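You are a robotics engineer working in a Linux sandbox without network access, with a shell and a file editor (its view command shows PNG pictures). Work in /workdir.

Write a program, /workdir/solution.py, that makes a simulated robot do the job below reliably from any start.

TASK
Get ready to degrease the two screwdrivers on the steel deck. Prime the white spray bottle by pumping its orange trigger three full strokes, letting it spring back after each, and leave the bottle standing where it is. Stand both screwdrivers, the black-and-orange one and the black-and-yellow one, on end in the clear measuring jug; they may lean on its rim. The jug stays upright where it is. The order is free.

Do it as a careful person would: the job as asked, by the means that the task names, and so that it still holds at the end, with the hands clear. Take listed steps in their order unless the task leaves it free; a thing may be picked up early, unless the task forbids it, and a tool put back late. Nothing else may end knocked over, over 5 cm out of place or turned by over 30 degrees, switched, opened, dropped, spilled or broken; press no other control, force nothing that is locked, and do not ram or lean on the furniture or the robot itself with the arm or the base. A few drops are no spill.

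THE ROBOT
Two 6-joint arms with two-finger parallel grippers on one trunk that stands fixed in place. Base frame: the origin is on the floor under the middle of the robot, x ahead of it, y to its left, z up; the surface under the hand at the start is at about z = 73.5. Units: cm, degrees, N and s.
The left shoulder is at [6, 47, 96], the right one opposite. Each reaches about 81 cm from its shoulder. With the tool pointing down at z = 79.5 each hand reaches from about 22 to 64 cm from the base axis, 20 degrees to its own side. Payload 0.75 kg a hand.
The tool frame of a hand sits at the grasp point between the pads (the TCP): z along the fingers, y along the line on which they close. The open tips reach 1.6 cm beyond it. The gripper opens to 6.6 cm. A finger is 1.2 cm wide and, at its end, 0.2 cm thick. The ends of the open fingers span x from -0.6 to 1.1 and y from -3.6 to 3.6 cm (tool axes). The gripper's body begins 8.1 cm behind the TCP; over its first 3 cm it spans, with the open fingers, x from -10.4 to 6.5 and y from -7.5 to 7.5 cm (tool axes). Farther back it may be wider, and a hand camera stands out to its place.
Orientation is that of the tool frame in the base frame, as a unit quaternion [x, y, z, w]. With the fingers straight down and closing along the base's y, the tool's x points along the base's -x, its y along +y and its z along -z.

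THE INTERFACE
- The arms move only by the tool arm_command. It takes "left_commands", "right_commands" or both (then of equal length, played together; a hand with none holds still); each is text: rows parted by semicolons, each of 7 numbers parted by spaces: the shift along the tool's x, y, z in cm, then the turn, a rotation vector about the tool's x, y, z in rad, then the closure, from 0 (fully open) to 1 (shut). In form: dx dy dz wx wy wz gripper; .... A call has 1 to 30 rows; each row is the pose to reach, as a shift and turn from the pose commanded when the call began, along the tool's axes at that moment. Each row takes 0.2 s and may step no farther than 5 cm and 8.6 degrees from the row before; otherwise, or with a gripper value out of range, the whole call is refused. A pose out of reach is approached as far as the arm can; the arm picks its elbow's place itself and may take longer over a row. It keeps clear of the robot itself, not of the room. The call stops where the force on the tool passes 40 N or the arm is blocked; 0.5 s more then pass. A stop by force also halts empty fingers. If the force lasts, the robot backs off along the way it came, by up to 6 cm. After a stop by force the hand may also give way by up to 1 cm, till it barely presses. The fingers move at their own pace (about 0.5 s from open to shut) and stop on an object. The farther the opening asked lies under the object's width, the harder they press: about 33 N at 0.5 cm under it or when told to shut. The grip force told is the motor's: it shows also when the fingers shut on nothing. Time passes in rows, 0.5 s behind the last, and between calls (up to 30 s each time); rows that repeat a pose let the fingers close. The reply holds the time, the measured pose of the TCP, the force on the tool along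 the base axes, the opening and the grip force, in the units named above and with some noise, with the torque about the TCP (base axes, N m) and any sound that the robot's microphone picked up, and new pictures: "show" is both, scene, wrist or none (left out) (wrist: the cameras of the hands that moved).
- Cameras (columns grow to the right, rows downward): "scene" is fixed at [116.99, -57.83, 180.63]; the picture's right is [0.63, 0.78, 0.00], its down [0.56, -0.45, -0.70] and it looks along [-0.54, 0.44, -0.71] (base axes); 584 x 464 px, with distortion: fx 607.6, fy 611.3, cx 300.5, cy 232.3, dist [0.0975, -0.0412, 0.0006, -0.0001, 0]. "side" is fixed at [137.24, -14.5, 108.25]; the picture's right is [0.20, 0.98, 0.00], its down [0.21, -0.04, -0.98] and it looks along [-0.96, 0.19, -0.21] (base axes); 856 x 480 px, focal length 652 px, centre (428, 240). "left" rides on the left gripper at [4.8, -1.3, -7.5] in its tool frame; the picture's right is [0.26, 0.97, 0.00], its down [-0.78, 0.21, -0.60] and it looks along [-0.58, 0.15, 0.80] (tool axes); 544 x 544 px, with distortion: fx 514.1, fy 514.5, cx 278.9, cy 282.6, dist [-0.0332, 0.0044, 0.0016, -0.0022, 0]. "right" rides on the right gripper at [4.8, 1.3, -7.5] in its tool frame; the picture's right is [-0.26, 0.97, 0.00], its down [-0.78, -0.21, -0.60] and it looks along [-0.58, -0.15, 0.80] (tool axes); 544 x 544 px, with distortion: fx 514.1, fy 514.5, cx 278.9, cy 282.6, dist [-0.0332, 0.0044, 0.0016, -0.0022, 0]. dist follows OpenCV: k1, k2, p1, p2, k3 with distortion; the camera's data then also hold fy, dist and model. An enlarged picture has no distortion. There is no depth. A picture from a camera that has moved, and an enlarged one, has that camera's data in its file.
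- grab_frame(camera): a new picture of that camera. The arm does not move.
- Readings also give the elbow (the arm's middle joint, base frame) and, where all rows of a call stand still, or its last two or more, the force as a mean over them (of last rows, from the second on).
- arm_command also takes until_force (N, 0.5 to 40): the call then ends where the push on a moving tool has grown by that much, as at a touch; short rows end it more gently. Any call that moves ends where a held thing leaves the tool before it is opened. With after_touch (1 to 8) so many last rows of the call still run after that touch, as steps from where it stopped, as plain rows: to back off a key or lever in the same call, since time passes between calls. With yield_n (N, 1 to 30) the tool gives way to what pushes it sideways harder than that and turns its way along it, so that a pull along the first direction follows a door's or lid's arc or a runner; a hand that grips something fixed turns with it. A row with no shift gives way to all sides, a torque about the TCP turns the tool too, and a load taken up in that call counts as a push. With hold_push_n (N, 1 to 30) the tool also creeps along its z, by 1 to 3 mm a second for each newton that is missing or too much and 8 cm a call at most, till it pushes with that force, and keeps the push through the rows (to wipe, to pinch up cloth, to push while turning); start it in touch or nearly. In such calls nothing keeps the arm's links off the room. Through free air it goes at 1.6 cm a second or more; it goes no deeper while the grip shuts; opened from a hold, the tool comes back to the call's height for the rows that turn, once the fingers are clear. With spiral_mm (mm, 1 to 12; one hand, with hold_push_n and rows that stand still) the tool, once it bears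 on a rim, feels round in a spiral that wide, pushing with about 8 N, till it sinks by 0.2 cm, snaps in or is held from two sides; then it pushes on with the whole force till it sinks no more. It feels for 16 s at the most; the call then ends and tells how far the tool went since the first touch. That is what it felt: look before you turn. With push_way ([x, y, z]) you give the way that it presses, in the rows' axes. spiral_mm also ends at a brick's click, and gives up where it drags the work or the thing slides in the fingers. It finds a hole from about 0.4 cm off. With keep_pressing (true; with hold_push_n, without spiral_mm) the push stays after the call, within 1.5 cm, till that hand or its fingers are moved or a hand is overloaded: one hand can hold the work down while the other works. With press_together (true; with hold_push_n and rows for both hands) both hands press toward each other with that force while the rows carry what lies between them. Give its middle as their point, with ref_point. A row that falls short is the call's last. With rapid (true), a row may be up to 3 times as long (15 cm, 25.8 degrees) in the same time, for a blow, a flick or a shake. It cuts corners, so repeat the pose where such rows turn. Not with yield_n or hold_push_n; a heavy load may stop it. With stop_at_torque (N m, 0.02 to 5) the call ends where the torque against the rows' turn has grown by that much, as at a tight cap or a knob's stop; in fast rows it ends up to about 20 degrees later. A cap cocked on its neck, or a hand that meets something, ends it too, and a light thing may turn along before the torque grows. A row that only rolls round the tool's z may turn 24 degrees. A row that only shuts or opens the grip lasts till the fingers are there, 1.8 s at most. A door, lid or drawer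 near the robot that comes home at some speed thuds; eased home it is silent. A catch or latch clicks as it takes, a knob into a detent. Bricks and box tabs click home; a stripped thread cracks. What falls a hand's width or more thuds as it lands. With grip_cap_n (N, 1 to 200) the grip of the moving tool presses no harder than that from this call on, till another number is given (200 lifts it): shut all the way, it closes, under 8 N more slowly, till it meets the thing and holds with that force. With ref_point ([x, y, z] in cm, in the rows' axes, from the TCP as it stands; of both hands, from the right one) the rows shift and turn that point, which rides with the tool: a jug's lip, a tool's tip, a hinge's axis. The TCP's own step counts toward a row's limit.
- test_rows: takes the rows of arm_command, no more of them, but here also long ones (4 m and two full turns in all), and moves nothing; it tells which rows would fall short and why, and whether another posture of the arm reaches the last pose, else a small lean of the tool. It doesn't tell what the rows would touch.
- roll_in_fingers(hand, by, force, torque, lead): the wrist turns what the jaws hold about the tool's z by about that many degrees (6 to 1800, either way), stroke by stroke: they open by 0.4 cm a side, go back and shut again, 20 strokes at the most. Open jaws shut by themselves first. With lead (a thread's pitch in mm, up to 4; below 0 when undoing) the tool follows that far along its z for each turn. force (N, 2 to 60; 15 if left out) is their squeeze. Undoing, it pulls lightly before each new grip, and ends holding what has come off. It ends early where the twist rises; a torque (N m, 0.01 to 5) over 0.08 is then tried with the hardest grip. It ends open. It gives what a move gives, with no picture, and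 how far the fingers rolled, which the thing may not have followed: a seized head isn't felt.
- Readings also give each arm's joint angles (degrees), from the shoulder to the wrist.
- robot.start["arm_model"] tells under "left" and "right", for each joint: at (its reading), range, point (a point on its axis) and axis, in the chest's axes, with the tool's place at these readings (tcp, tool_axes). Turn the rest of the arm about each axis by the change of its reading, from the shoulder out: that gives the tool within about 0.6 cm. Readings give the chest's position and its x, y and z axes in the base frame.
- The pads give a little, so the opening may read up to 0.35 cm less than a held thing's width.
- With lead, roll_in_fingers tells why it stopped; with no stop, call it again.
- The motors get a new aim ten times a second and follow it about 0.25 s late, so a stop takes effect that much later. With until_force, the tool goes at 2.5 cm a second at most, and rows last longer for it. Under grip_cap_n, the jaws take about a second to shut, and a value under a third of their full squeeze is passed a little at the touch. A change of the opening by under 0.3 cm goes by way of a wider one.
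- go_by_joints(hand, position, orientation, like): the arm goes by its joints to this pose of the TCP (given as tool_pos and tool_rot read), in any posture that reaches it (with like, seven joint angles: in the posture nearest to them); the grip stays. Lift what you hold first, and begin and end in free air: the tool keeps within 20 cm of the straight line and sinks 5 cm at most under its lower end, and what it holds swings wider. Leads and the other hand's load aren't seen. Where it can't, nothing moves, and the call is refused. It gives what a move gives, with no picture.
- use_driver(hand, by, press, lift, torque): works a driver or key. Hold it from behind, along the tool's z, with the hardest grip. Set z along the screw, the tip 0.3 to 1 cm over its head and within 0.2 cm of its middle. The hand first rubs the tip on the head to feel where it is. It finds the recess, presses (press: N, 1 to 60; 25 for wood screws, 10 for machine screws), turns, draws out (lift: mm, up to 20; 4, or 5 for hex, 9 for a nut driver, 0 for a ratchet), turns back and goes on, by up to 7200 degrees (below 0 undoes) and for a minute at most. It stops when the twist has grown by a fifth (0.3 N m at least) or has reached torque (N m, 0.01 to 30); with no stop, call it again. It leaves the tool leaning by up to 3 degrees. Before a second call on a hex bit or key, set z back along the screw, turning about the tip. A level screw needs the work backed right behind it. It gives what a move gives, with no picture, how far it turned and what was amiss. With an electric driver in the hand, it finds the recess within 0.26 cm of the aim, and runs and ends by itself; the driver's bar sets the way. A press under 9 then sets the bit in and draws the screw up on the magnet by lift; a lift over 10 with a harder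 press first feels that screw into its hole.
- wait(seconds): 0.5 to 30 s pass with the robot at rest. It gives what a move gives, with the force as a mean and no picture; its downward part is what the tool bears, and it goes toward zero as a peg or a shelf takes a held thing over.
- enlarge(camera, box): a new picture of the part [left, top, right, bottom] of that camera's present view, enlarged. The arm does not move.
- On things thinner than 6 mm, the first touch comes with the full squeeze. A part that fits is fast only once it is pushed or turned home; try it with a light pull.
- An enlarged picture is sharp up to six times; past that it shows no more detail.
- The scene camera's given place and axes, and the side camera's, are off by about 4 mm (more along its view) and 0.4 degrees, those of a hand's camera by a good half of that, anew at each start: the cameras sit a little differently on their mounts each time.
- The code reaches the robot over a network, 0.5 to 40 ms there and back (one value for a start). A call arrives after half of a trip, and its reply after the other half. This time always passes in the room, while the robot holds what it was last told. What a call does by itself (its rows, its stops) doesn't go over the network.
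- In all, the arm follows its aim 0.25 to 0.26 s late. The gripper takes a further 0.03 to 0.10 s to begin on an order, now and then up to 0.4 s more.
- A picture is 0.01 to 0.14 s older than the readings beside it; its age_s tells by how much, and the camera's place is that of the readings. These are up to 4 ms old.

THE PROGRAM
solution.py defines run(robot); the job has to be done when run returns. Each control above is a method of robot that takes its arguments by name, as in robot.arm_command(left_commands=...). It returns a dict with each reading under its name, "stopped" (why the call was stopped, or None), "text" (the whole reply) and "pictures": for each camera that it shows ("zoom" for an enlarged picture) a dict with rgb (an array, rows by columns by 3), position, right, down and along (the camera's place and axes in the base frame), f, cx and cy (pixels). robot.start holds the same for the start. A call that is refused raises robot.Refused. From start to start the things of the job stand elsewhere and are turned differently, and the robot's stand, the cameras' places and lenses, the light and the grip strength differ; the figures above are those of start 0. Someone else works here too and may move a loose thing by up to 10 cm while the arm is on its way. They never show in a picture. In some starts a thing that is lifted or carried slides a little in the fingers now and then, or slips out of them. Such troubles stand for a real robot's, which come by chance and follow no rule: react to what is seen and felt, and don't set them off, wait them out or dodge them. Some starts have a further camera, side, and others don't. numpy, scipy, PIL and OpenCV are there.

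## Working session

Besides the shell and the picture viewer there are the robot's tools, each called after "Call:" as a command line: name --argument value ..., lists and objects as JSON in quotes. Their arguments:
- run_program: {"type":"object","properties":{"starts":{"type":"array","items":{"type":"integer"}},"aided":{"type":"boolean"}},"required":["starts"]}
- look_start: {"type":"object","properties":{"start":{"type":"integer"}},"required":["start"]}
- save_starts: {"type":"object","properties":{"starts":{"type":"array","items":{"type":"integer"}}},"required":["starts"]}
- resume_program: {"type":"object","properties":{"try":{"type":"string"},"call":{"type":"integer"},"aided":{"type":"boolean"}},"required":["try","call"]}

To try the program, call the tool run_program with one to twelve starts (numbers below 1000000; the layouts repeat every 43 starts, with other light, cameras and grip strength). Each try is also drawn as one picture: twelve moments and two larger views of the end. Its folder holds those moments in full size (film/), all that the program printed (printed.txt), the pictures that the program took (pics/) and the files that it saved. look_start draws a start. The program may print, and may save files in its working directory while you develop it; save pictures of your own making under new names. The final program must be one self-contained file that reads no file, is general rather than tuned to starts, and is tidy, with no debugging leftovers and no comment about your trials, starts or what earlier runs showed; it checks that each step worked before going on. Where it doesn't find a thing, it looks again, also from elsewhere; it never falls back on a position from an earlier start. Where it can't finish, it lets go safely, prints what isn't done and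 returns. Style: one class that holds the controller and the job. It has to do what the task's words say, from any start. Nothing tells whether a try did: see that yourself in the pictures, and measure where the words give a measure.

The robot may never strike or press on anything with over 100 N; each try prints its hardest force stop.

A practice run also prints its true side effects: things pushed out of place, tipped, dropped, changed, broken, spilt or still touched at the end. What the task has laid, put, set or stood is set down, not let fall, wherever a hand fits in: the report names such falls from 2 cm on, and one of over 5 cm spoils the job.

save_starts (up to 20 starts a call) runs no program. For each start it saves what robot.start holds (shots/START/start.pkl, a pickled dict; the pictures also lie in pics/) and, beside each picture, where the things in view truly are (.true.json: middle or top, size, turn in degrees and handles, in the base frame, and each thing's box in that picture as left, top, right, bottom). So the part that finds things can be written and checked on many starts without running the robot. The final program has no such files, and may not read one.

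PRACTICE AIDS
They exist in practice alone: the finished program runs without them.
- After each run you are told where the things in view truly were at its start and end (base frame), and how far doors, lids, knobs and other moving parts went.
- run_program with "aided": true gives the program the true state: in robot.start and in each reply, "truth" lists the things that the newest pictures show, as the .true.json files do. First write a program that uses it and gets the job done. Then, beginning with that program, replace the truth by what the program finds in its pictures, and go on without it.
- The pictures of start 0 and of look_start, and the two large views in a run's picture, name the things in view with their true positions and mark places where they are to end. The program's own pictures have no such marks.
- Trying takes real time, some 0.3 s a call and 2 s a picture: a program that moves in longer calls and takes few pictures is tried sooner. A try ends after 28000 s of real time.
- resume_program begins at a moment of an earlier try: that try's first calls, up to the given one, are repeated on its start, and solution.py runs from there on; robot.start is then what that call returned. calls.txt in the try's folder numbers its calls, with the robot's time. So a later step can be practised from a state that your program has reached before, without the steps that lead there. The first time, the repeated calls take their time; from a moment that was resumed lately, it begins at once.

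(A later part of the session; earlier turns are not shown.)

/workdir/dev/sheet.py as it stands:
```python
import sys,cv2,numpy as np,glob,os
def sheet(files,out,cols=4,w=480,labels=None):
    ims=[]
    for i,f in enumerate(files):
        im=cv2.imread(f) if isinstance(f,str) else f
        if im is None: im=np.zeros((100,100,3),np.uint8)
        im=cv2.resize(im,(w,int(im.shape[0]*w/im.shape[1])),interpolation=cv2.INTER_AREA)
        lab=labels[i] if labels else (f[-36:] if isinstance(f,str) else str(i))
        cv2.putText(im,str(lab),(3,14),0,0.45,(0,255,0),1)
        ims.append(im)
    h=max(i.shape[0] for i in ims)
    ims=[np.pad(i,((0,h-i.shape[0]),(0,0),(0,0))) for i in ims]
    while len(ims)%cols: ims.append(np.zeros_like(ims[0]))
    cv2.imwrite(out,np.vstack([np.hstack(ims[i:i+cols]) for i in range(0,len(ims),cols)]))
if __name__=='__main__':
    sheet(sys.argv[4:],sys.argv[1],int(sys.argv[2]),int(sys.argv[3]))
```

View /workdir/v/s1.png

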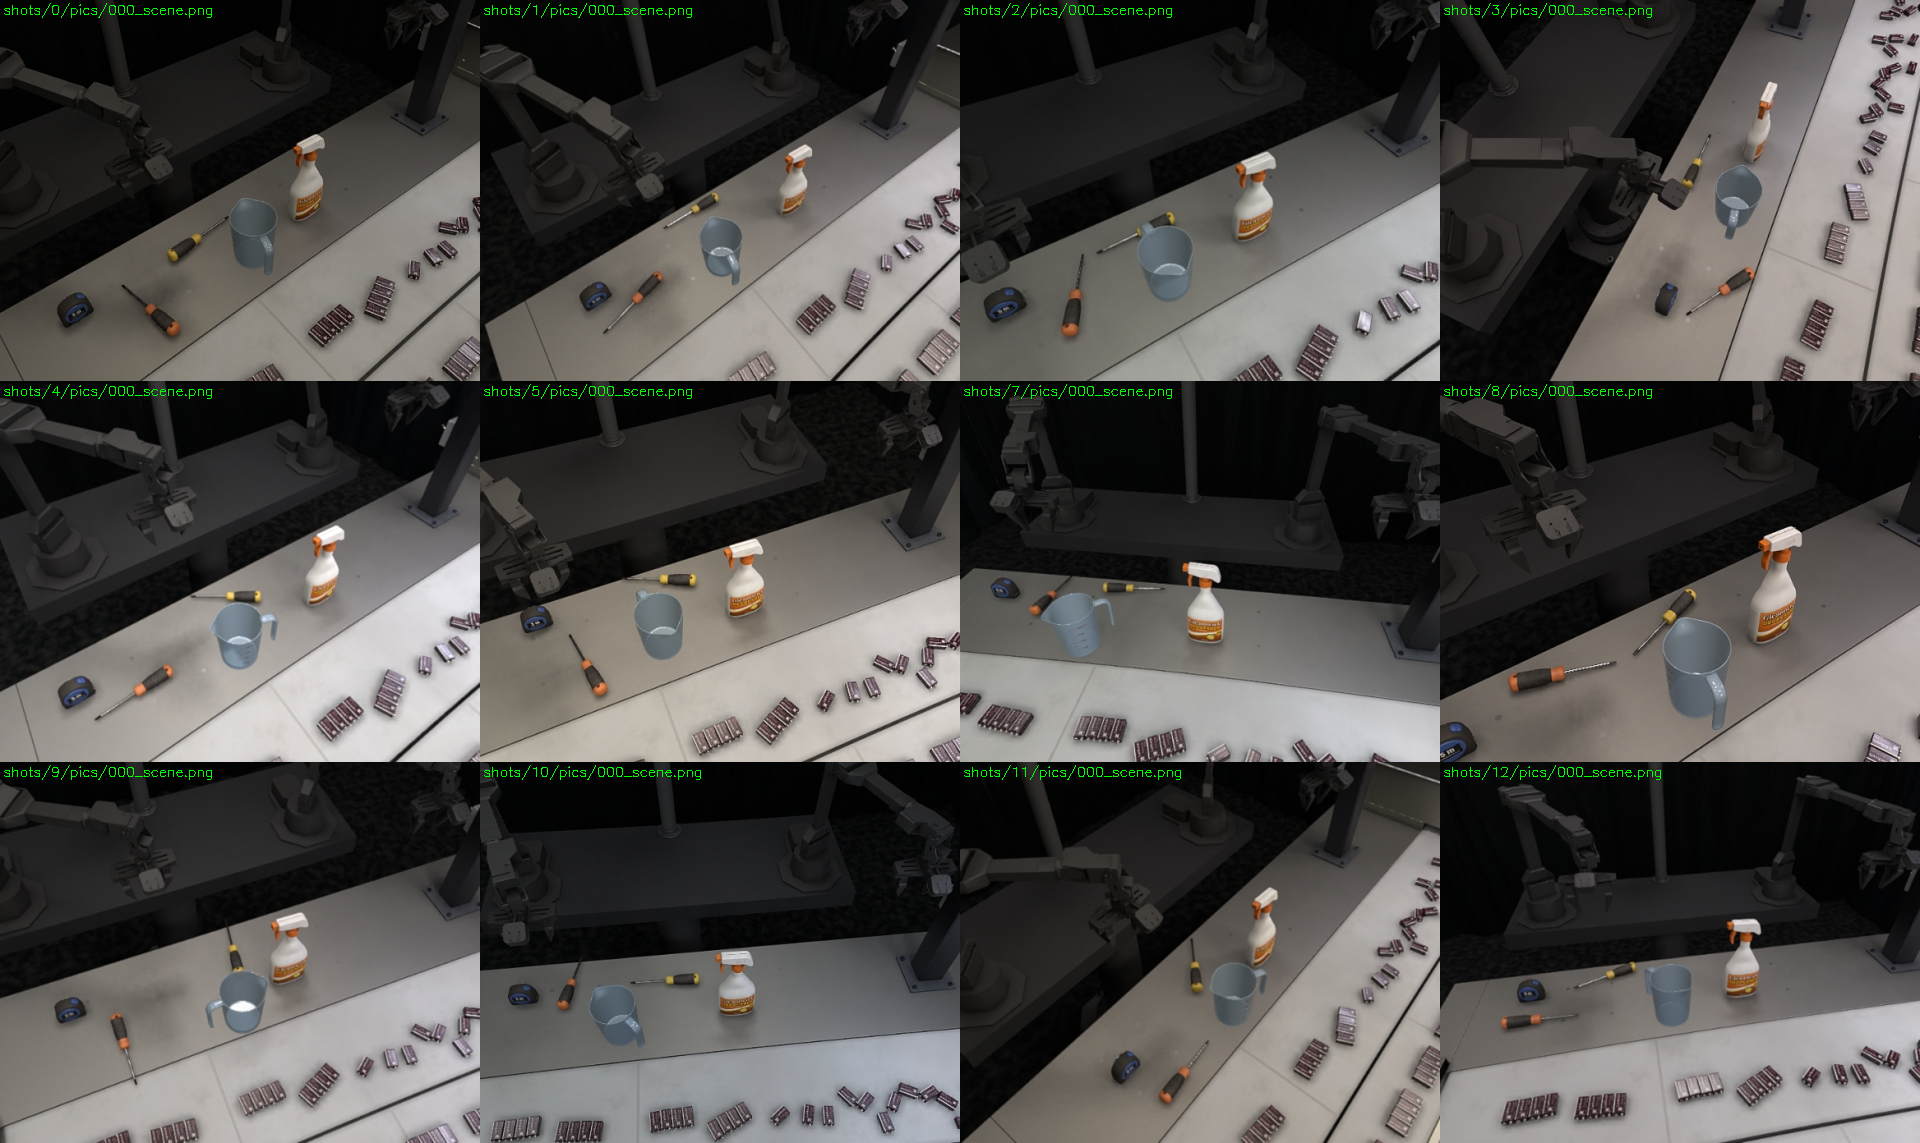

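View /workdir/v/s2.png

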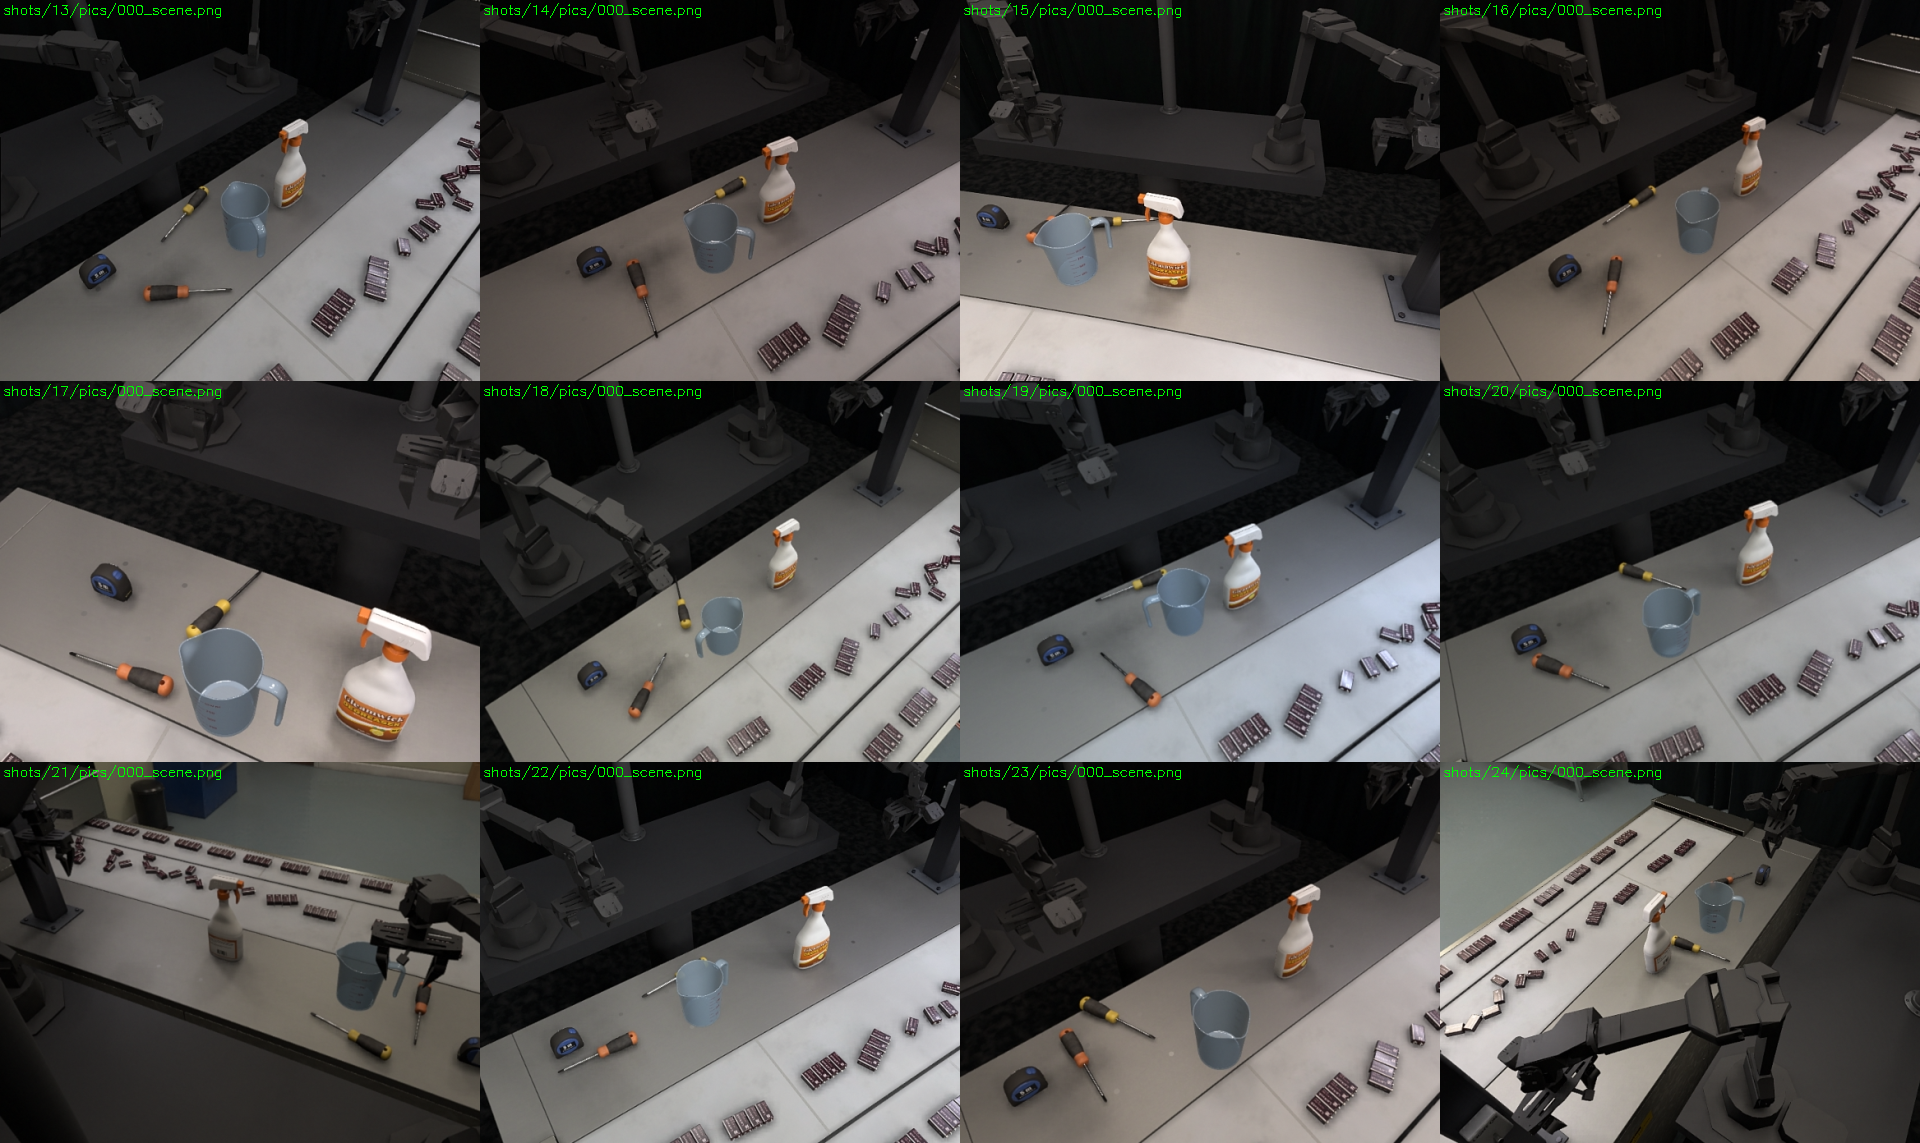

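```bash
cd /workdir; cat shots/27/pics/000_*.true.json | cut -c1-1200; python3 - <<'E'
import json,glob,pickle,os
for s in range(27,33):
    d=pickle.load(open(f'shots/{s}/start.pkl','rb'))
    T={}
    for f in glob.glob(f'shots/{s}/pics/*.true.json'):
        for t in json.load(open(f))['things']: T[t['name']]=t
    print(s,list(d['pictures']),d['left_tool_pos'],d['right_tool_pos'],d['pictures']['scene']['position'],d['pictures']['side']['position'])
    for n,t in sorted(T.items()):
        print('    ',n,t.get('centre'),t.get('yaw'),t.get('axis'))
E
```

```text
{"time_s": 0.0, "things": [{"name": "spray bottle trigger", "centre": [56.5, 7.1, 96.0], "handles": [[56.5, 6.4, 95.5]], "moves": "turns", "axis": [1.0, 0.0, 0.0], "pivot": [56.5, 7.5, 98.3], "now": -0.0, "shut_open": [0.0, 20.0]}, {"name": "cross screwdriver", "centre": [53.6, -39.3, 75.0], "size": [20.4, 3.4, 3.1], "yaw": -125.0, "tilt": 0, "foot_top_z": [73.5, 76.6], "handles": [[56.8, -34.7, 75.0]]}, {"name": "jug", "top": [55.7, -7.0, 73.9], "size": [7.2, 7.2], "yaw": -27.0}, {"name": "flat screwdriver", "centre": [40.2, -11.6, 75.0], "size": [21.4, 3.4, 3.1], "yaw": -78.0, "tilt": 0, "foot_top_z": [73.5, 76.6], "handles": [[39.0, -5.7, 75.0]]}, {"name": "tape measure", "centre": [41.2, -42.0, 76.8], "size": [7.2, 3.2, 6.7], "yaw": 90.0, "tilt": 1, "foot_top_z": [73.5, 80.2]}, {"name": "measuring jug", "centre": [57.0, -7.7, 80.7], "size": [17.3, 12.0, 14.5], "yaw": -27.0, "tilt": 0, "foot_top_z": [73.5, 88.0], "handles": [[64.2, -11.2, 81.5]]}, {"name": "spray bottle", "centre": [56.5, 10.7, 87.0], "size": [11.1, 5.8, 27.0], "yaw": 90.0, "tilt": 0, "foot_top_z": [73.5, 100.5]}]}{"time_s": 0.0, "things": [{"name": "spray bottle trigger", "centre": [56.5, 7.1, 96.0], "handles":
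27 ['scene', 'right', 'left', 'side'] [28.94, 60.59, 102.87] [38.87, -24.63, 103.36] [ 61.66 -80.4  199.64] [ 15.37 -15.79 192.04]
     cross screwdriver [53.6, -39.3, 75.0] -125.0 None
     flat screwdriver [40.2, -11.6, 75.0] -78.0 None
     jug None -27.0 None
     measuring jug [57.0, -7.7, 80.7] -27.0 None
     spray bottle [56.5, 10.7, 87.0] 90.0 None
     spray bottle trigger [56.5, 7.1, 96.0] None [1.0, 0.0, 0.0]
     tape measure [41.2, -42.0, 76.8] 90.0 None
28 ['scene', 'right', 'left', 'side'] [36.27, 67.2, 104.87] [37.06, -19.31, 99.85] [ 71.93 -45.59 168.3 ] [205.16 -21.17 137.91]
     cross screwdriver [46.1, -35.1, 75.0] -163.0 None
     flat screwdriver [41.9, 0.5, 75.0] -14.0 None
     jug None 5.0 None
     measuring jug [54.1, -18.0, 80.7] 5.0 None
     spray bottle trigger [51.5, 17.1, 96.0] None [1.0, 0.0, 0.0]
     tape measure [41.5, -44.9, 76.8] 90.0 None
29 ['scene', 'right', 'left', 'side'] [38.45, 62.05, 112.14] [45.37, -35.16, 97.73] [ 93.93 -22.   174.41] [  6.22   2.04 195.19]
     block battery [82.9, -28.0, 74.4] 84.0 None
     camera light switch [37.6, 71.6, 102.0] None [0.0, 1.0, 0.0]
     cross screwdriver [49.4, -36.2, 75.0] 57.0 None
     flat screwdriver [34.7, -8.7, 75.0] 79.0 None
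     jug None -95.0 None
     measuring jug [47.2, -12.9, 80.7] -95.0 None
     spray bottle trigger [51.5, 7.1, 96.0] None [1.0, 0.0, 0.0]
     tape measure [36.4, -42.0, 76.8] 90.0 None
30 ['scene', 'right', 'left', 'side'] [36.59, 65.87, 98.32] [38.13, -16.99, 96.36] [ 97.25 -23.46 148.33] [127.38  28.28 106.5 ]
     cross screwdriver [42.1, -22.5, 75.0] -169.0 None
     flat screwdriver [34.0, -2.2, 75.0] 96.0 None
     measuring jug [50.7, -7.8, 80.7] 98.0 None
     spray bottle [51.5, 15.7, 87.0] 90.0 None
     spray bottle trigger [51.5, 12.1, 96.0] None [1.0, 0.0, 0.0]
     tape measure [41.5, -33.9, 76.8] 90.0 None
31 ['scene', 'right', 'left', 'side'] [39.46, 60.94, 100.2] [38.02, -30.69, 101.83] [ 81.05 -58.94 173.3 ] [ 22.44   5.72 198.98]
     cross screwdriver [57.0, -48.1, 75.0] -131.0 None
     flat screwdriver [43.0, -24.3, 75.0] -84.0 None
     jug None -91.0 None
     measuring jug [57.4, -24.6, 80.7] -91.0 None
     spray bottle trigger [51.5, 12.1, 96.0] None [1.0, 0.0, 0.0]
     tape measure [41.5, -52.2, 76.8] 90.0 None
32 ['scene', 'right', 'left', 'side'] [39.74, 60.45, 103.24] [35.71, -34.25, 102.06] [ 93.26 -70.47 155.01] [140.34  10.22 134.84]
     cross screwdriver [56.7, -50.2, 75.0] 26.0 None
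     flat screwdriver [32.8, -13.4, 75.0] 105.0 None
     measuring jug [56.8, -27.0, 80.7] -25.0 None
     spray bottle trigger [51.5, 12.1, 96.0] None [1.0, 0.0, 0.0]
     tape measure [41.5, -54.2, 76.8] 90.0 None
```

```bash
cd /workdir; python3 - <<'E'
import json,glob,pickle,os,numpy as np
from scipy.spatial.transform import Rotation as R
np.set_printoptions(precision=2,suppress=True,linewidth=200)
for s in range(33):
    if not os.path.exists(f'shots/{s}'): continue
    d=pickle.load(open(f'shots/{s}/start.pkl','rb'))
    o=''
    for h in ['right']:
        p=d['pictures'][h]; M=R.from_quat(d[h+'_tool_rot']).as_matrix()
        o+=f"{M.T@(p['position']-d[h+'_tool_pos'])} {M.T@p['along']} f{p['f']} {p['rgb'].shape[:2]} {p.get('model')}"
    p=d['pictures']['scene']; q=d['pictures']['side']
    print(s,o,'| scene',p['f'],'| side',q['position'],q['f'],q['rgb'].shape[:2],d['arm_model']['left']['point'][1],d['chest position'])
E
cat > solution.py <<'E'
import numpy as np, pickle
def proj(p,X):
    d=np.array(X)-p['position']; z=d@p['along']
    return p['cx']+p['f']*(d@p['right'])/z, p['cy']+p.get('fy',p['f'])*(d@p['down'])/z, p['f']/z
def run(robot):
    T={t['name']:t for t in robot.start['truth']}
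    print(T)
    out={}
    for cam in ['side','scene']:
        p=robot.start['pictures'][cam]
        tr=np.array(T['spray bottle trigger']['centre'])
        for nm,X,r in [('head',tr+[0,2.5,0.5],7),('bottle',tr+[0,3.6,-9],16),('jug',T['measuring jug']['centre'],12),('cross',T['cross screwdriver']['centre'],12),('flat',T['flat screwdriver']['centre'],12)]:
            u,v,s=proj(p,X)
            try:
                z=robot.enlarge(camera=cam,box=[int(u-r*s),int(v-r*s),int(u+r*s),int(v+r*s)])
                out[cam+nm]=z['pictures']['zoom']; print(cam,nm,z['pictures']['zoom']['rgb'].shape,{k:v for k,v in z['pictures']['zoom'].items() if k!='rgb'}, z['text'], list(z))
            except Exception as e: print(cam,nm,e)
    pickle.dump((out,T),open('zooms.pkl','wb'))
E
```

```text
0 [ 4.64  1.24 -7.49] [-0.58 -0.15  0.8 ] f514.1 (544, 544) radial | scene 607.6 | side [137.24 -14.5  108.25] 652.2 (480, 856) [6.0, 47.0, 0.0] [0.0, -0.0, 96.0]
1 [ 4.74  1.16 -7.54] [-0.57 -0.15  0.8 ] f514.1 (544, 544) radial | scene 404.4 | side [169.04   6.24 135.09] 659.4 (480, 856) [6.0, 47.0, 0.0] [0.01, -0.0, 96.01]
2 [ 4.72  1.27 -7.51] [-0.58 -0.15  0.8 ] f514.1 (544, 544) radial | scene 482.3 | side [129.63  29.32 123.81] 597.1 (480, 856) [6.0, 47.0, 0.0] [0.0, -0.02, 96.01]
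3 [ 4.8   1.32 -7.5 ] [-0.58 -0.15  0.8 ] f514.1 (544, 544) radial | scene 448.2 | side [141.28  32.64 131.73] 599.6 (480, 856) [6.0, 47.0, 0.0] [0.01, 0.02, 96.01]
4 [ 4.85  1.33 -7.54] [-0.58 -0.15  0.8 ] f514.1 (544, 544) radial | scene 453.9 | side [134.37  30.   119.58] 595.7 (480, 856) [6.0, 47.0, 0.0] [0.0, -0.01, 95.99]
5 [ 4.65  1.29 -7.51] [-0.58 -0.15  0.8 ] f514.1 (544, 544) radial | scene 617.4 | side [137.54  23.7  107.77] 608.7 (480, 856) [6.0, 47.0, 0.0] [0.01, 0.02, 95.99]
7 [ 4.86  1.26 -7.53] [-0.58 -0.15  0.8 ] f514.1 (544, 544) radial | scene 390.7 | side [198.79   8.69 158.65] 659.4 (480, 856) [6.0, 47.0, 0.0] [0.02, 0.0, 96.02]
8 [ 4.76  1.19 -7.5 ] [-0.58 -0.15  0.8 ] f514.1 (544, 544) radial | scene 543.7 | side [163.21  41.57 114.03] 659.4 (480, 856) [6.0, 47.0, 0.0] [-0.01, -0.0, 95.99]
9 [ 4.87  1.3  -7.49] [-0.58 -0.15  0.8 ] f514.1 (544, 544) radial | scene 617.4 | side [139.23  21.31 123.96] 639.6 (480, 856) [6.0, 47.0, 0.0] [0.01, -0.02, 95.99]
10 [ 4.74  1.36 -7.5 ] [-0.58 -0.15  0.8 ] f514.1 (544, 544) radial | scene 564.4 | side [165.59   5.82 127.02] 659.4 (480, 856) [6.0, 47.0, 0.0] [0.01, 0.01, 96.0]
11 [ 4.8   1.17 -7.5 ] [-0.58 -0.15  0.8 ] f514.1 (544, 544) radial | scene 566.3 | side [173.49  28.29 116.29] 659.4 (480, 856) [6.0, 47.0, 0.0] [0.01, -0.0, 96.01]
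12 [ 4.8   1.16 -7.5 ] [-0.58 -0.15  0.8 ] f514.1 (544, 544) radial | scene 399.0 | side [170.26  44.84 120.72] 659.4 (480, 856) [6.0, 47.0, 0.0] [-0.01, 0.0, 96.01]
13 [ 4.69  1.2  -7.51] [-0.58 -0.15  0.8 ] f514.1 (544, 544) radial | scene 423.9 | side [162.74   1.71 147.47] 659.4 (480, 856) [6.0, 47.0, 0.0] [-0.01, -0.02, 96.0]
14 [ 4.71  1.21 -7.52] [-0.58 -0.15  0.8 ] f514.1 (544, 544) radial | scene 443.4 | side [133.95  33.74 123.2 ] 638.3 (480, 856) [6.0, 47.0, 0.0] [0.01, -0.0, 96.0]
15 [ 4.83  1.19 -7.49] [-0.58 -0.15  0.8 ] f514.1 (544, 544) radial | scene 436.6 | side [194.58  42.73 157.12] 659.4 (480, 856) [6.0, 47.0, 0.0] [-0.0, 0.01, 95.99]
16 [ 4.89  1.19 -7.54] [-0.58 -0.15  0.8 ] f514.1 (544, 544) radial | scene 395.6 | side [139.53  -9.41 121.06] 601.2 (480, 856) [6.0, 47.0, 0.0] [0.01, 0.02, 96.0]
17 [ 4.84  1.21 -7.51] [-0.58 -0.15  0.8 ] f514.1 (544, 544) radial | scene 617.4 | side [160.33 -29.66 116.71] 659.4 (480, 856) [6.0, 47.0, 0.0] [-0.01, -0.01, 96.0]
18 [ 4.76  1.18 -7.51] [-0.58 -0.15  0.8 ] f514.1 (544, 544) radial | scene 543.9 | side [160.46  43.53 145.73] 659.4 (480, 856) [6.0, 47.0, 0.0] [-0.01, 0.01, 95.99]
19 [ 4.87  1.2  -7.5 ] [-0.58 -0.15  0.8 ] f514.1 (544, 544) radial | scene 443.6 | side [165.52 -24.2  113.65] 659.4 (480, 856) [6.0, 47.0, 0.0] [-0.0, -0.01, 96.01]
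20 [ 4.84  1.36 -7.5 ] [-0.58 -0.15  0.8 ] f514.1 (544, 544) radial | scene 460.1 | side [143.25  43.72 114.94] 584.2 (480, 856) [6.0, 47.0, 0.0] [0.01, -0.01, 95.99]
21 [ 4.7   1.36 -7.51] [-0.58 -0.15  0.8 ] f514.1 (544, 544) radial | scene 506.3 | side [  4.92  21.21 188.07] 659.4 (480, 856) [6.0, 47.0, 0.0] [0.0, 0.0, 96.01]
22 [ 4.7   1.25 -7.5 ] [-0.58 -0.15  0.8 ] f514.1 (544, 544) radial | scene 617.4 | side [190.36  92.43 125.32] 659.4 (480, 856) [6.0, 47.0, 0.0] [0.01, -0.0, 96.01]
23 [ 4.8   1.18 -7.53] [-0.58 -0.15  0.8 ] f514.1 (544, 544) radial | scene 466.2 | side [201.76 -34.92 130.71] 659.4 (480, 856) [6.0, 47.0, 0.0] [-0.01, -0.0, 96.01]
24 [ 4.68  1.31 -7.5 ] [-0.58 -0.15  0.8 ] f514.1 (544, 544) radial | scene 435.0 | side [135.26  19.59 130.21] 614.2 (480, 856) [6.0, 47.0, 0.0] [0.0, -0.01, 96.0]
25 [ 4.82  1.31 -7.5 ] [-0.58 -0.15  0.8 ] f514.1 (544, 544) radial | scene 437.1 | side [164.16  16.25 136.08] 659.4 (480, 856) [6.0, 47.0, 0.0] [-0.0, -0.0, 96.0]
26 [ 4.86  1.26 -7.5 ] [-0.58 -0.16  0.8 ] f514.1 (544, 544) radial | scene 383.9 | side [161.8   43.36 132.91] 659.4 (480, 856) [6.0, 47.0, 0.0] [0.01, -0.01, 96.0]
27 [ 4.81  1.19 -7.54] [-0.58 -0.15  0.8 ] f514.1 (544, 544) radial | scene 459.7 | side [ 15.37 -15.79 192.04] 659.4 (480, 856) [6.0, 47.0, 0.0] [0.01, -0.01, 95.97]
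28 [ 4.85  1.21 -7.52] [-0.58 -0.15  0.8 ] f514.1 (544, 544) radial | scene 456.3 | side [205.16 -21.17 137.91] 659.4 (480, 856) [6.0, 47.0, 0.0] [-0.02, 0.01, 96.01]
29 [ 4.67  1.24 -7.53] [-0.58 -0.15  0.8 ] f514.1 (544, 544) radial | scene 449.2 | side [  6.22   2.04 195.19] 659.4 (480, 856) [6.0, 47.01, 0.0] [-0.01, 0.0, 95.99]
30 [ 4.67  1.23 -7.52] [-0.58 -0.15  0.8 ] f514.1 (544, 544) radial | scene 501.3 | side [127.38  28.28 106.5 ] 629.6 (480, 856) [6.0, 47.0, 0.0] [-0.02, -0.0, 95.99]
31 [ 4.81  1.16 -7.5 ] [-0.58 -0.15  0.8 ] f514.1 (544, 544) radial | scene 400.2 | side [ 22.44   5.72 198.98] 577.5 (480, 856) [6.0, 47.0, 0.0] [0.0, 0.01, 95.99]
32 [ 4.77  1.19 -7.52] [-0.58 -0.15  0.8 ] f514.1 (544, 544) radial | scene 384.4 | side [140.34  10.22 134.84] 564.6 (480, 856) [6.0, 47.0, 0.0] [0.01, 0.0, 96.01]
```

Call:
run_program --starts '[12]' --aided true

```text
start 12: the program ran to its end; ended at 1 s after 10 calls; force stops 0; side effects: none; picture: runs/003_start12/film.png
truly, at the start (base frame, cm): spray bottle trigger middle [51.5, 12.1, 96.0], turned to -0.0 degrees (shut 0.0, open 20.0); cross screwdriver middle [52.2, -44.7, 75.0], turned 91.0 degrees; flat screwdriver middle [36.5, -26.8, 75.0], turned -73.0 degrees; tape measure middle [41.5, -49.1, 76.8], turned 90.0 degrees; measuring jug middle [55.9, -7.9, 80.7], turned -141.0 degrees
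truly, at the end (base frame, cm): spray bottle trigger middle [51.5, 12.1, 96.0], turned to -0.0 degrees (shut 0.0, open 20.0); cross screwdriver middle [52.2, -44.7, 75.0], turned 91.0 degrees; flat screwdriver middle [36.5, -26.8, 75.0], turned -73.0 degrees; tape measure middle [41.5, -49.1, 76.8], turned 90.0 degrees; measuring jug middle [55.9, -7.9, 80.7], turned -141.0 degrees
truly, parts that move: spray bottle trigger turns from 0 (shut) to 20 (open) degrees: -0 at the start, -0 to -0 on the way, -0 at the end
 4.40 times; it has an f, cx and cy of its own ['stopped', 'text', '4.40 times; it has an f, cx and cy of its own', 'truth', 'pictures']
side flat (480, 856, 3) {'position': array([170.26,  44.84, 120.72]), 'right': array([-0.2788,  0.9603,  0.    ]), 'down': array([ 0.2237,  0.0649, -0.9725]), 'along': array([-0.9339, -0.2711, -0.2329]), 'f': 3103.0, 'cx': 1060.9, 'cy': 42.4, 'age_s': 0.068} 4.71 times; it has an f, cx and cy of its own ['stopped', 'text', '4.71 times; it has an f, cx and cy of its own', 'truth', 'pictures']
scene head (462, 584, 3) {'position': array([126.8 , -15.88, 146.98]), 'right': array([0.183 , 0.9831, 0.    ]), 'down': array([ 0.5702, -0.1061, -0.8146]), 'along': array([-0.8009,  0.149 , -0.58  ]), 'f': 3148.9, 'cx': -242.4, 'cy': 401.7, 'age_s': 0.071} 7.89 times; it has an f, cx and cy of its own ['stopped', 'text', '7.89 times; it has an f, cx and cy of its own', 'truth', 'pictures']
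scene bottle (462, 584, 3) {'position': array([126.8 , -15.88, 146.98]), 'right': array([0.183 , 0.9831, 0.    ]), 'down': array([ 0.5702, -0.1061, -0.8146]), 'along': array([-0.8009,  0.149 , -0.58  ]), 'f': 1452.1, 'cx': 45.1, 'cy': 196.2, 'age_s': 0.045} 3.64 times; it has an f, cx and cy of its own ['stopped', 'text', '3.64 times; it has an f, cx and cy of its own', 'truth', 'pictures']
scene jug (462, 584, 3) {'position': array([126.8 , -15.88, 146.98]), 'right': array([0.183 , 0.9831, 0.    ]), 'down': array([ 0.5702, -0.1061, -0.8146]), 'along': array([-0.8009,  0.149 , -0.58  ]), 'f': 1887.3, 'cx': 395.4, 'cy': -12.9, 'age_s': 0.095} 4.73 times; it has an f, cx and cy of its own ['stopped', 'text', '4.73 times; it has an f, cx and cy of its own', 'truth', 'pictures']
scene cross (462, 584, 3) {'position': array([126.8 , -15.88, 146.98]), 'right': array([0.183 , 0.9831, 0.    ]), 'down': array([ 0.5702, -0.1061, -0.8146]), 'along': array([-0.8009,  0.149 , -0.58  ]), 'f': 1920.1, 'cx': 1106.0, 'cy': -138.3, 'age_s': 0.058} 4.81 times; it has an f, cx and cy of its own ['stopped', 'text', '4.81 times; it has an f, cx and cy of its own', 'truth', 'pictures']
scene flat (462, 584, 3) {'position': array([126.8 , -15.88, 146.98]), 'right': array([0.183 , 0.9831, 0.    ]), 'down': array([ 0.5702, -0.1061, -0.8146]), 'along': array([-0.8009,  0.149 , -0.58  ]), 'f': 2192.6, 'cx': 820.0, 'cy': 72.5, 'age_s': 0.042} 5.50 times; it has an f, cx and cy of its own ['stopped', 'text', '5.50 times; it has an f, cx and cy of its own', 'truth', 'pictures']
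```

```bash
cd /workdir; ls -R runs/003_start12 | head -50; cat runs/003_start12/calls.txt; python3 dev/sheet.py v/s1.png 3 640 $(ls runs/003_start12/pics/*zoom*.png)
```

```text
runs/003_start12:
calls.txt
film
film.png
pics
printed.txt
solution.py
zooms.pkl

runs/003_start12/film:
00_0s.png
01_0s.png
02_0s.png
03_0s.png
04_0s.png
05_0s.png
06_1s.png
07_1s.png
08_1s.png
09_1s.png
10_1s.png
11_1s.png

runs/003_start12/pics:
000_left.json
000_left.png
000_right.json
000_right.png
000_scene.json
000_scene.png
000_side.json
000_side.png
001_zoom.json
001_zoom.png
002_zoom.json
002_zoom.png
003_zoom.json
003_zoom.png
004_zoom.json
004_zoom.png
005_zoom.json
005_zoom.png
006_zoom.json
006_zoom.png
007_zoom.json
007_zoom.png
008_zoom.json
008_zoom.png
009_zoom.json
009_zoom.png
1 0.1 s enlarge
2 0.1 s enlarge
3 0.2 s enlarge
4 0.2 s enlarge
5 0.3 s enlarge
6 0.3 s enlarge
7 0.4 s enlarge
8 0.4 s enlarge
9 0.4 s enlarge
10 0.5 s enlarge
```

View /workdir/v/s1.png

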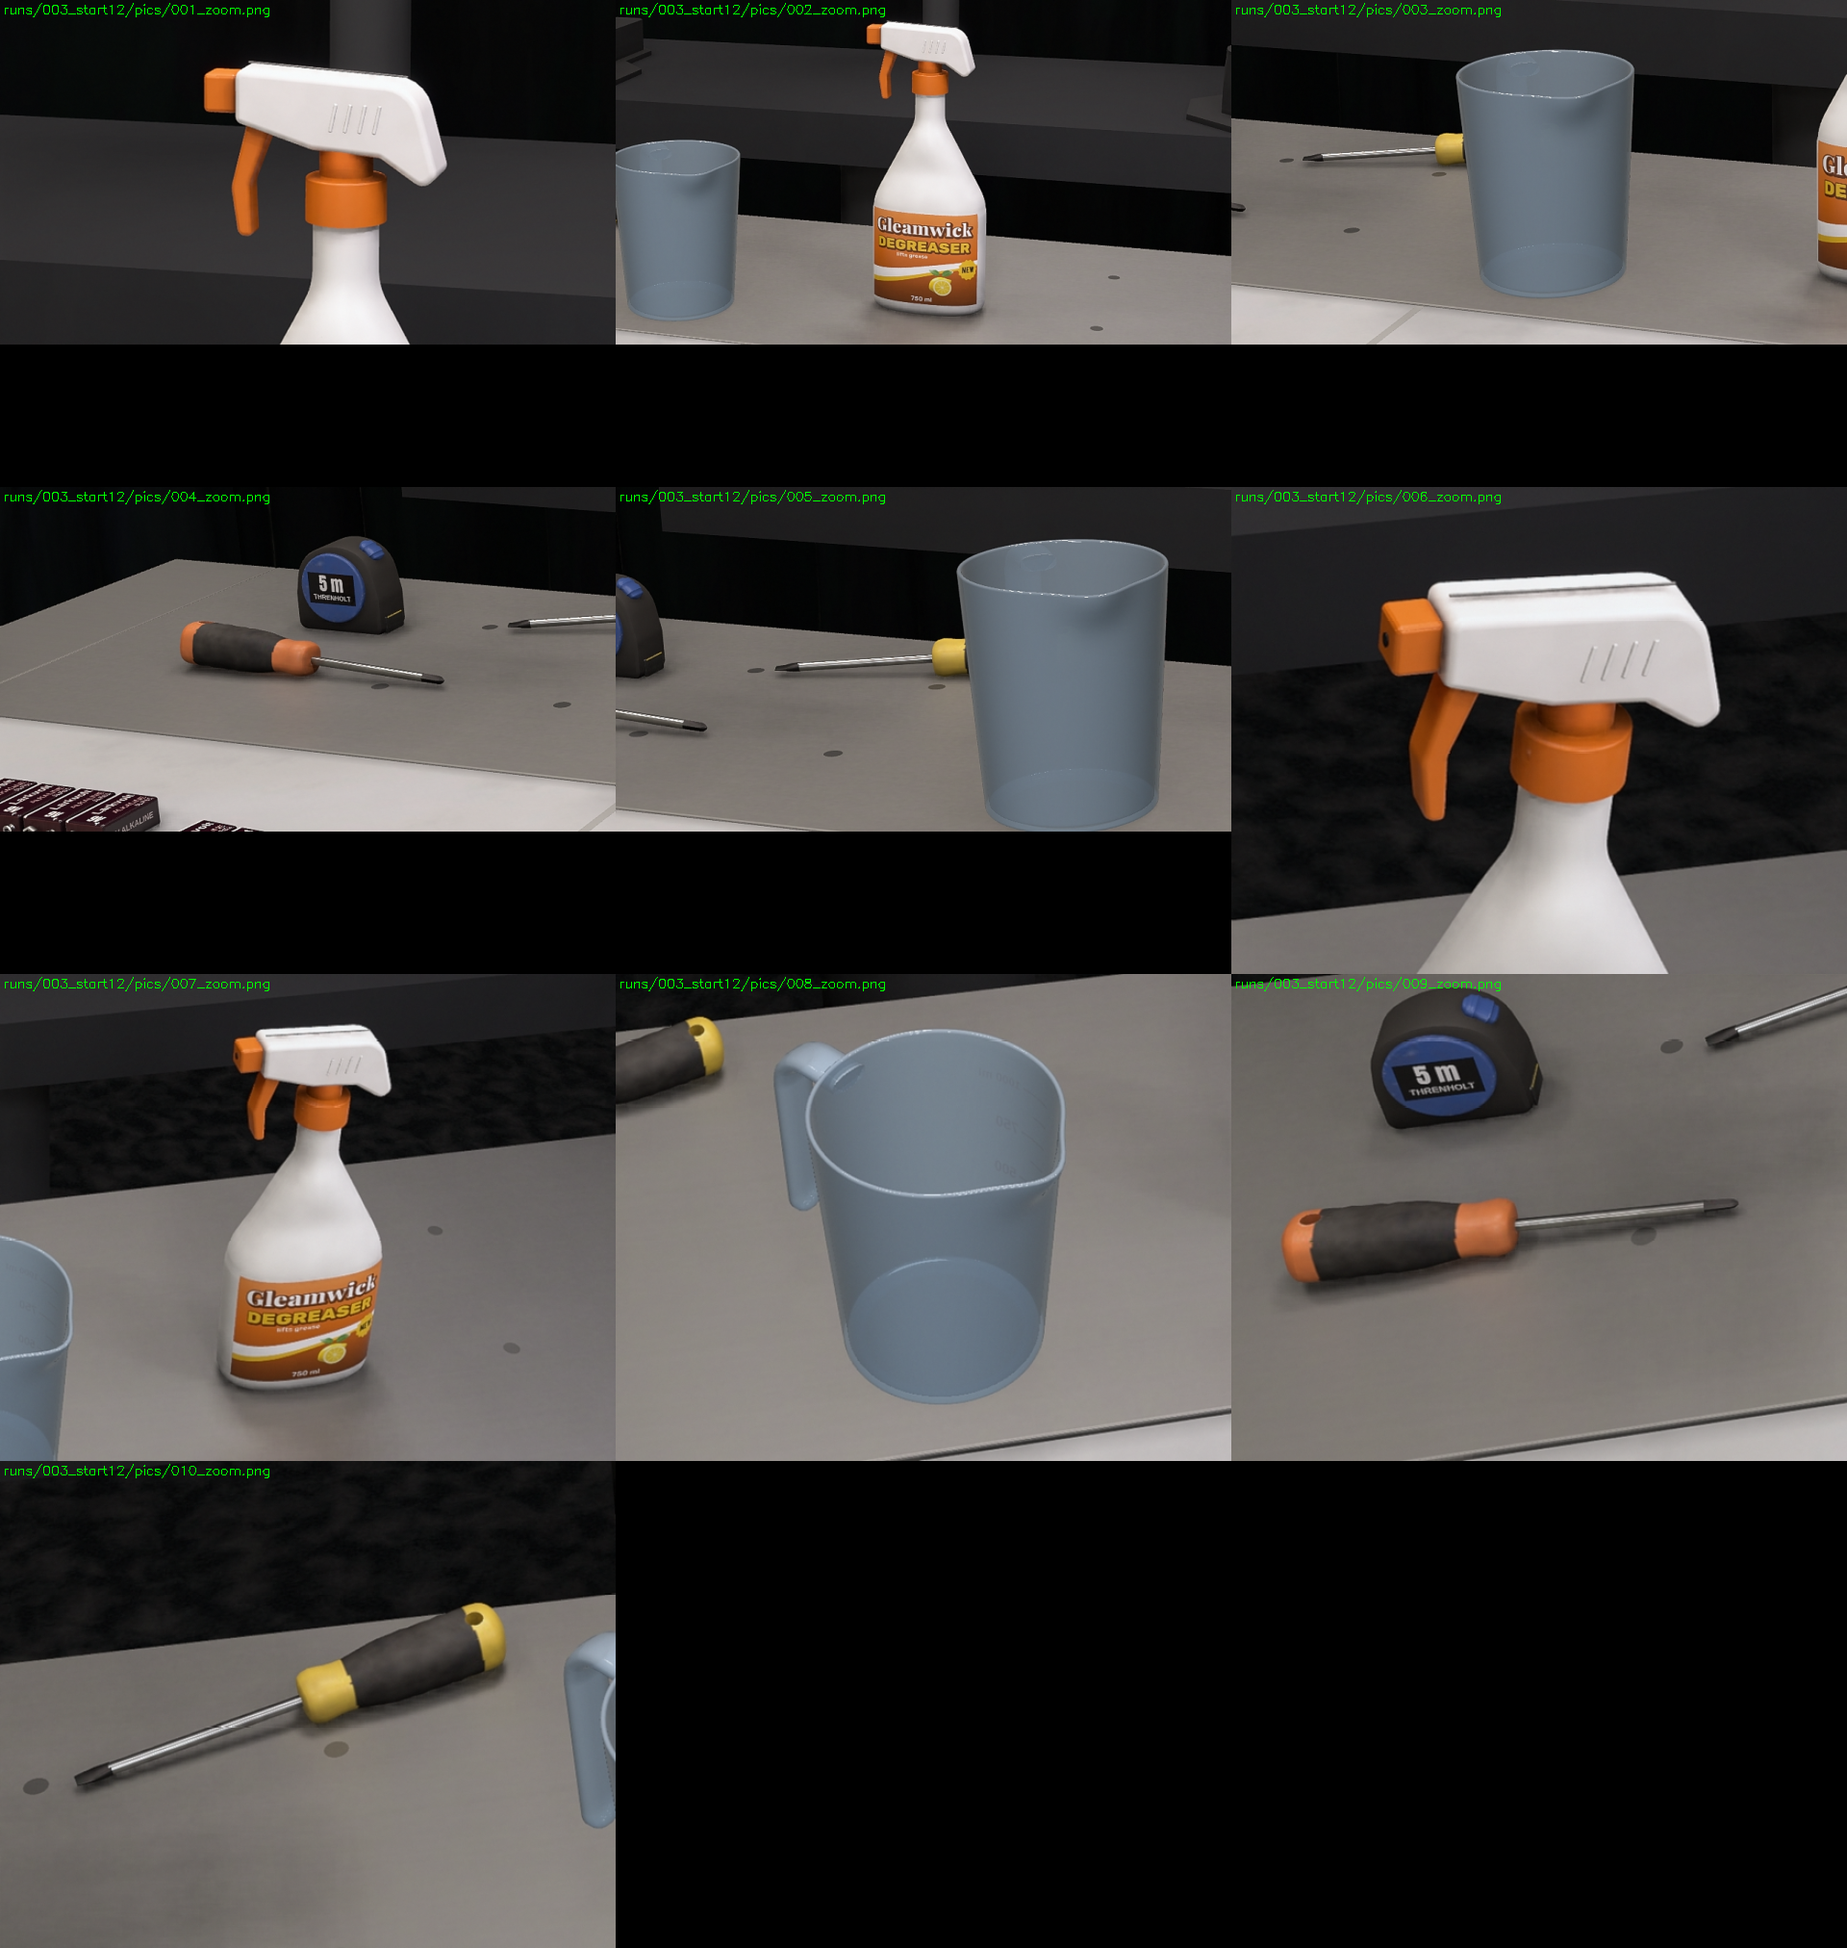

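```bash
cd /workdir; cat > dev/rect.py <<'E'
import numpy as np,cv2,pickle
def proj(p,X):
    d=np.asarray(X,float)-p['position']; z=d@p['along']
    x=(d@p['right'])/z; y=(d@p['down'])/z
    if p.get('dist') is not None:
        k1,k2,p1,p2,k3=p['dist']; r2=x*x+y*y; k=1+k1*r2+k2*r2**2+k3*r2**3
        x,y=x*k+2*p1*x*y+p2*(r2+2*x*x), y*k+p1*(r2+2*y*y)+2*p2*x*y
    return np.stack([p['cx']+p['f']*x,p['cy']+p.get('fy',p['f'])*y],-1)
def rect(p,O,U,V,ur,vr,s=60,step=1):
    u=np.arange(ur[0],ur[1],1/s); v=np.arange(vr[1],vr[0],-1/s)
    X=np.asarray(O,float)+u[None,:,None]*np.asarray(U,float)+v[:,None,None]*np.asarray(V,float)
    m=proj(p,X).astype(np.float32)
    im=cv2.remap(p['rgb'][...,::-1].copy(),m[...,0],m[...,1],cv2.INTER_CUBIC)
    ov=im.copy()
    for a in np.arange(np.ceil(ur[0]),ur[1],step):
        x=int(round((a-ur[0])*s)); cv2.line(ov,(x,0),(x,im.shape[0]),(0,255,0),1); cv2.putText(im,f'{a:g}',(x+2,12),0,0.4,(0,255,255),1); cv2.putText(ov,f'{a:g}',(x+2,12),0,0.4,(0,255,255),1)
    for a in np.arange(np.ceil(vr[0]),vr[1],step):
        y=int(round((vr[1]-a)*s)); cv2.line(ov,(0,y),(im.shape[1],y),(0,255,0),1); cv2.putText(im,f'{a:g}',(2,y-2),0,0.4,(0,255,255),1); cv2.putText(ov,f'{a:g}',(2,y-2),0,0.4,(0,255,255),1)
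    return cv2.addWeighted(im,0.65,ov,0.35,0)
E
python3 - <<'E'
import sys; sys.path.insert(0,'dev')
from rect import *
out,T=pickle.load(open('runs/003_start12/zooms.pkl','rb'))
a=rect(out['sidehead'],[51.5,15.7,73.5],[0,1,0],[0,0,1],(-7,6),(16,28.5),64)
b=rect(out['sidebottle'],[51.5,15.7,73.5],[0,1,0],[0,0,1],(-8,8),(-1,28.5),27.1)
h=min(a.shape[0],b.shape[0])
top=np.hstack([a[:h],b[:h]])
rows=[]
for n in ['cross','flat']:
    t=T[n+' screwdriver']; y=np.radians(t['yaw']); U=np.array([np.cos(y),np.sin(y),0]); p=out['scene'+n]
    V=np.cross(np.array(t['centre'])-p['position'],U); V/=np.linalg.norm(V)
    r=rect(p,t['centre'],U,V,(-12,12),(-2.5,2.5),52); rows.append(np.pad(r,((0,0),(0,top.shape[1]-r.shape[1]),(0,0))))
cv2.imwrite('v/s1.png',np.vstack([top]+rows))
print(T.keys())
E
```

```text
dict_keys(['spray bottle trigger', 'cross screwdriver', 'flat screwdriver', 'tape measure', 'measuring jug'])
```

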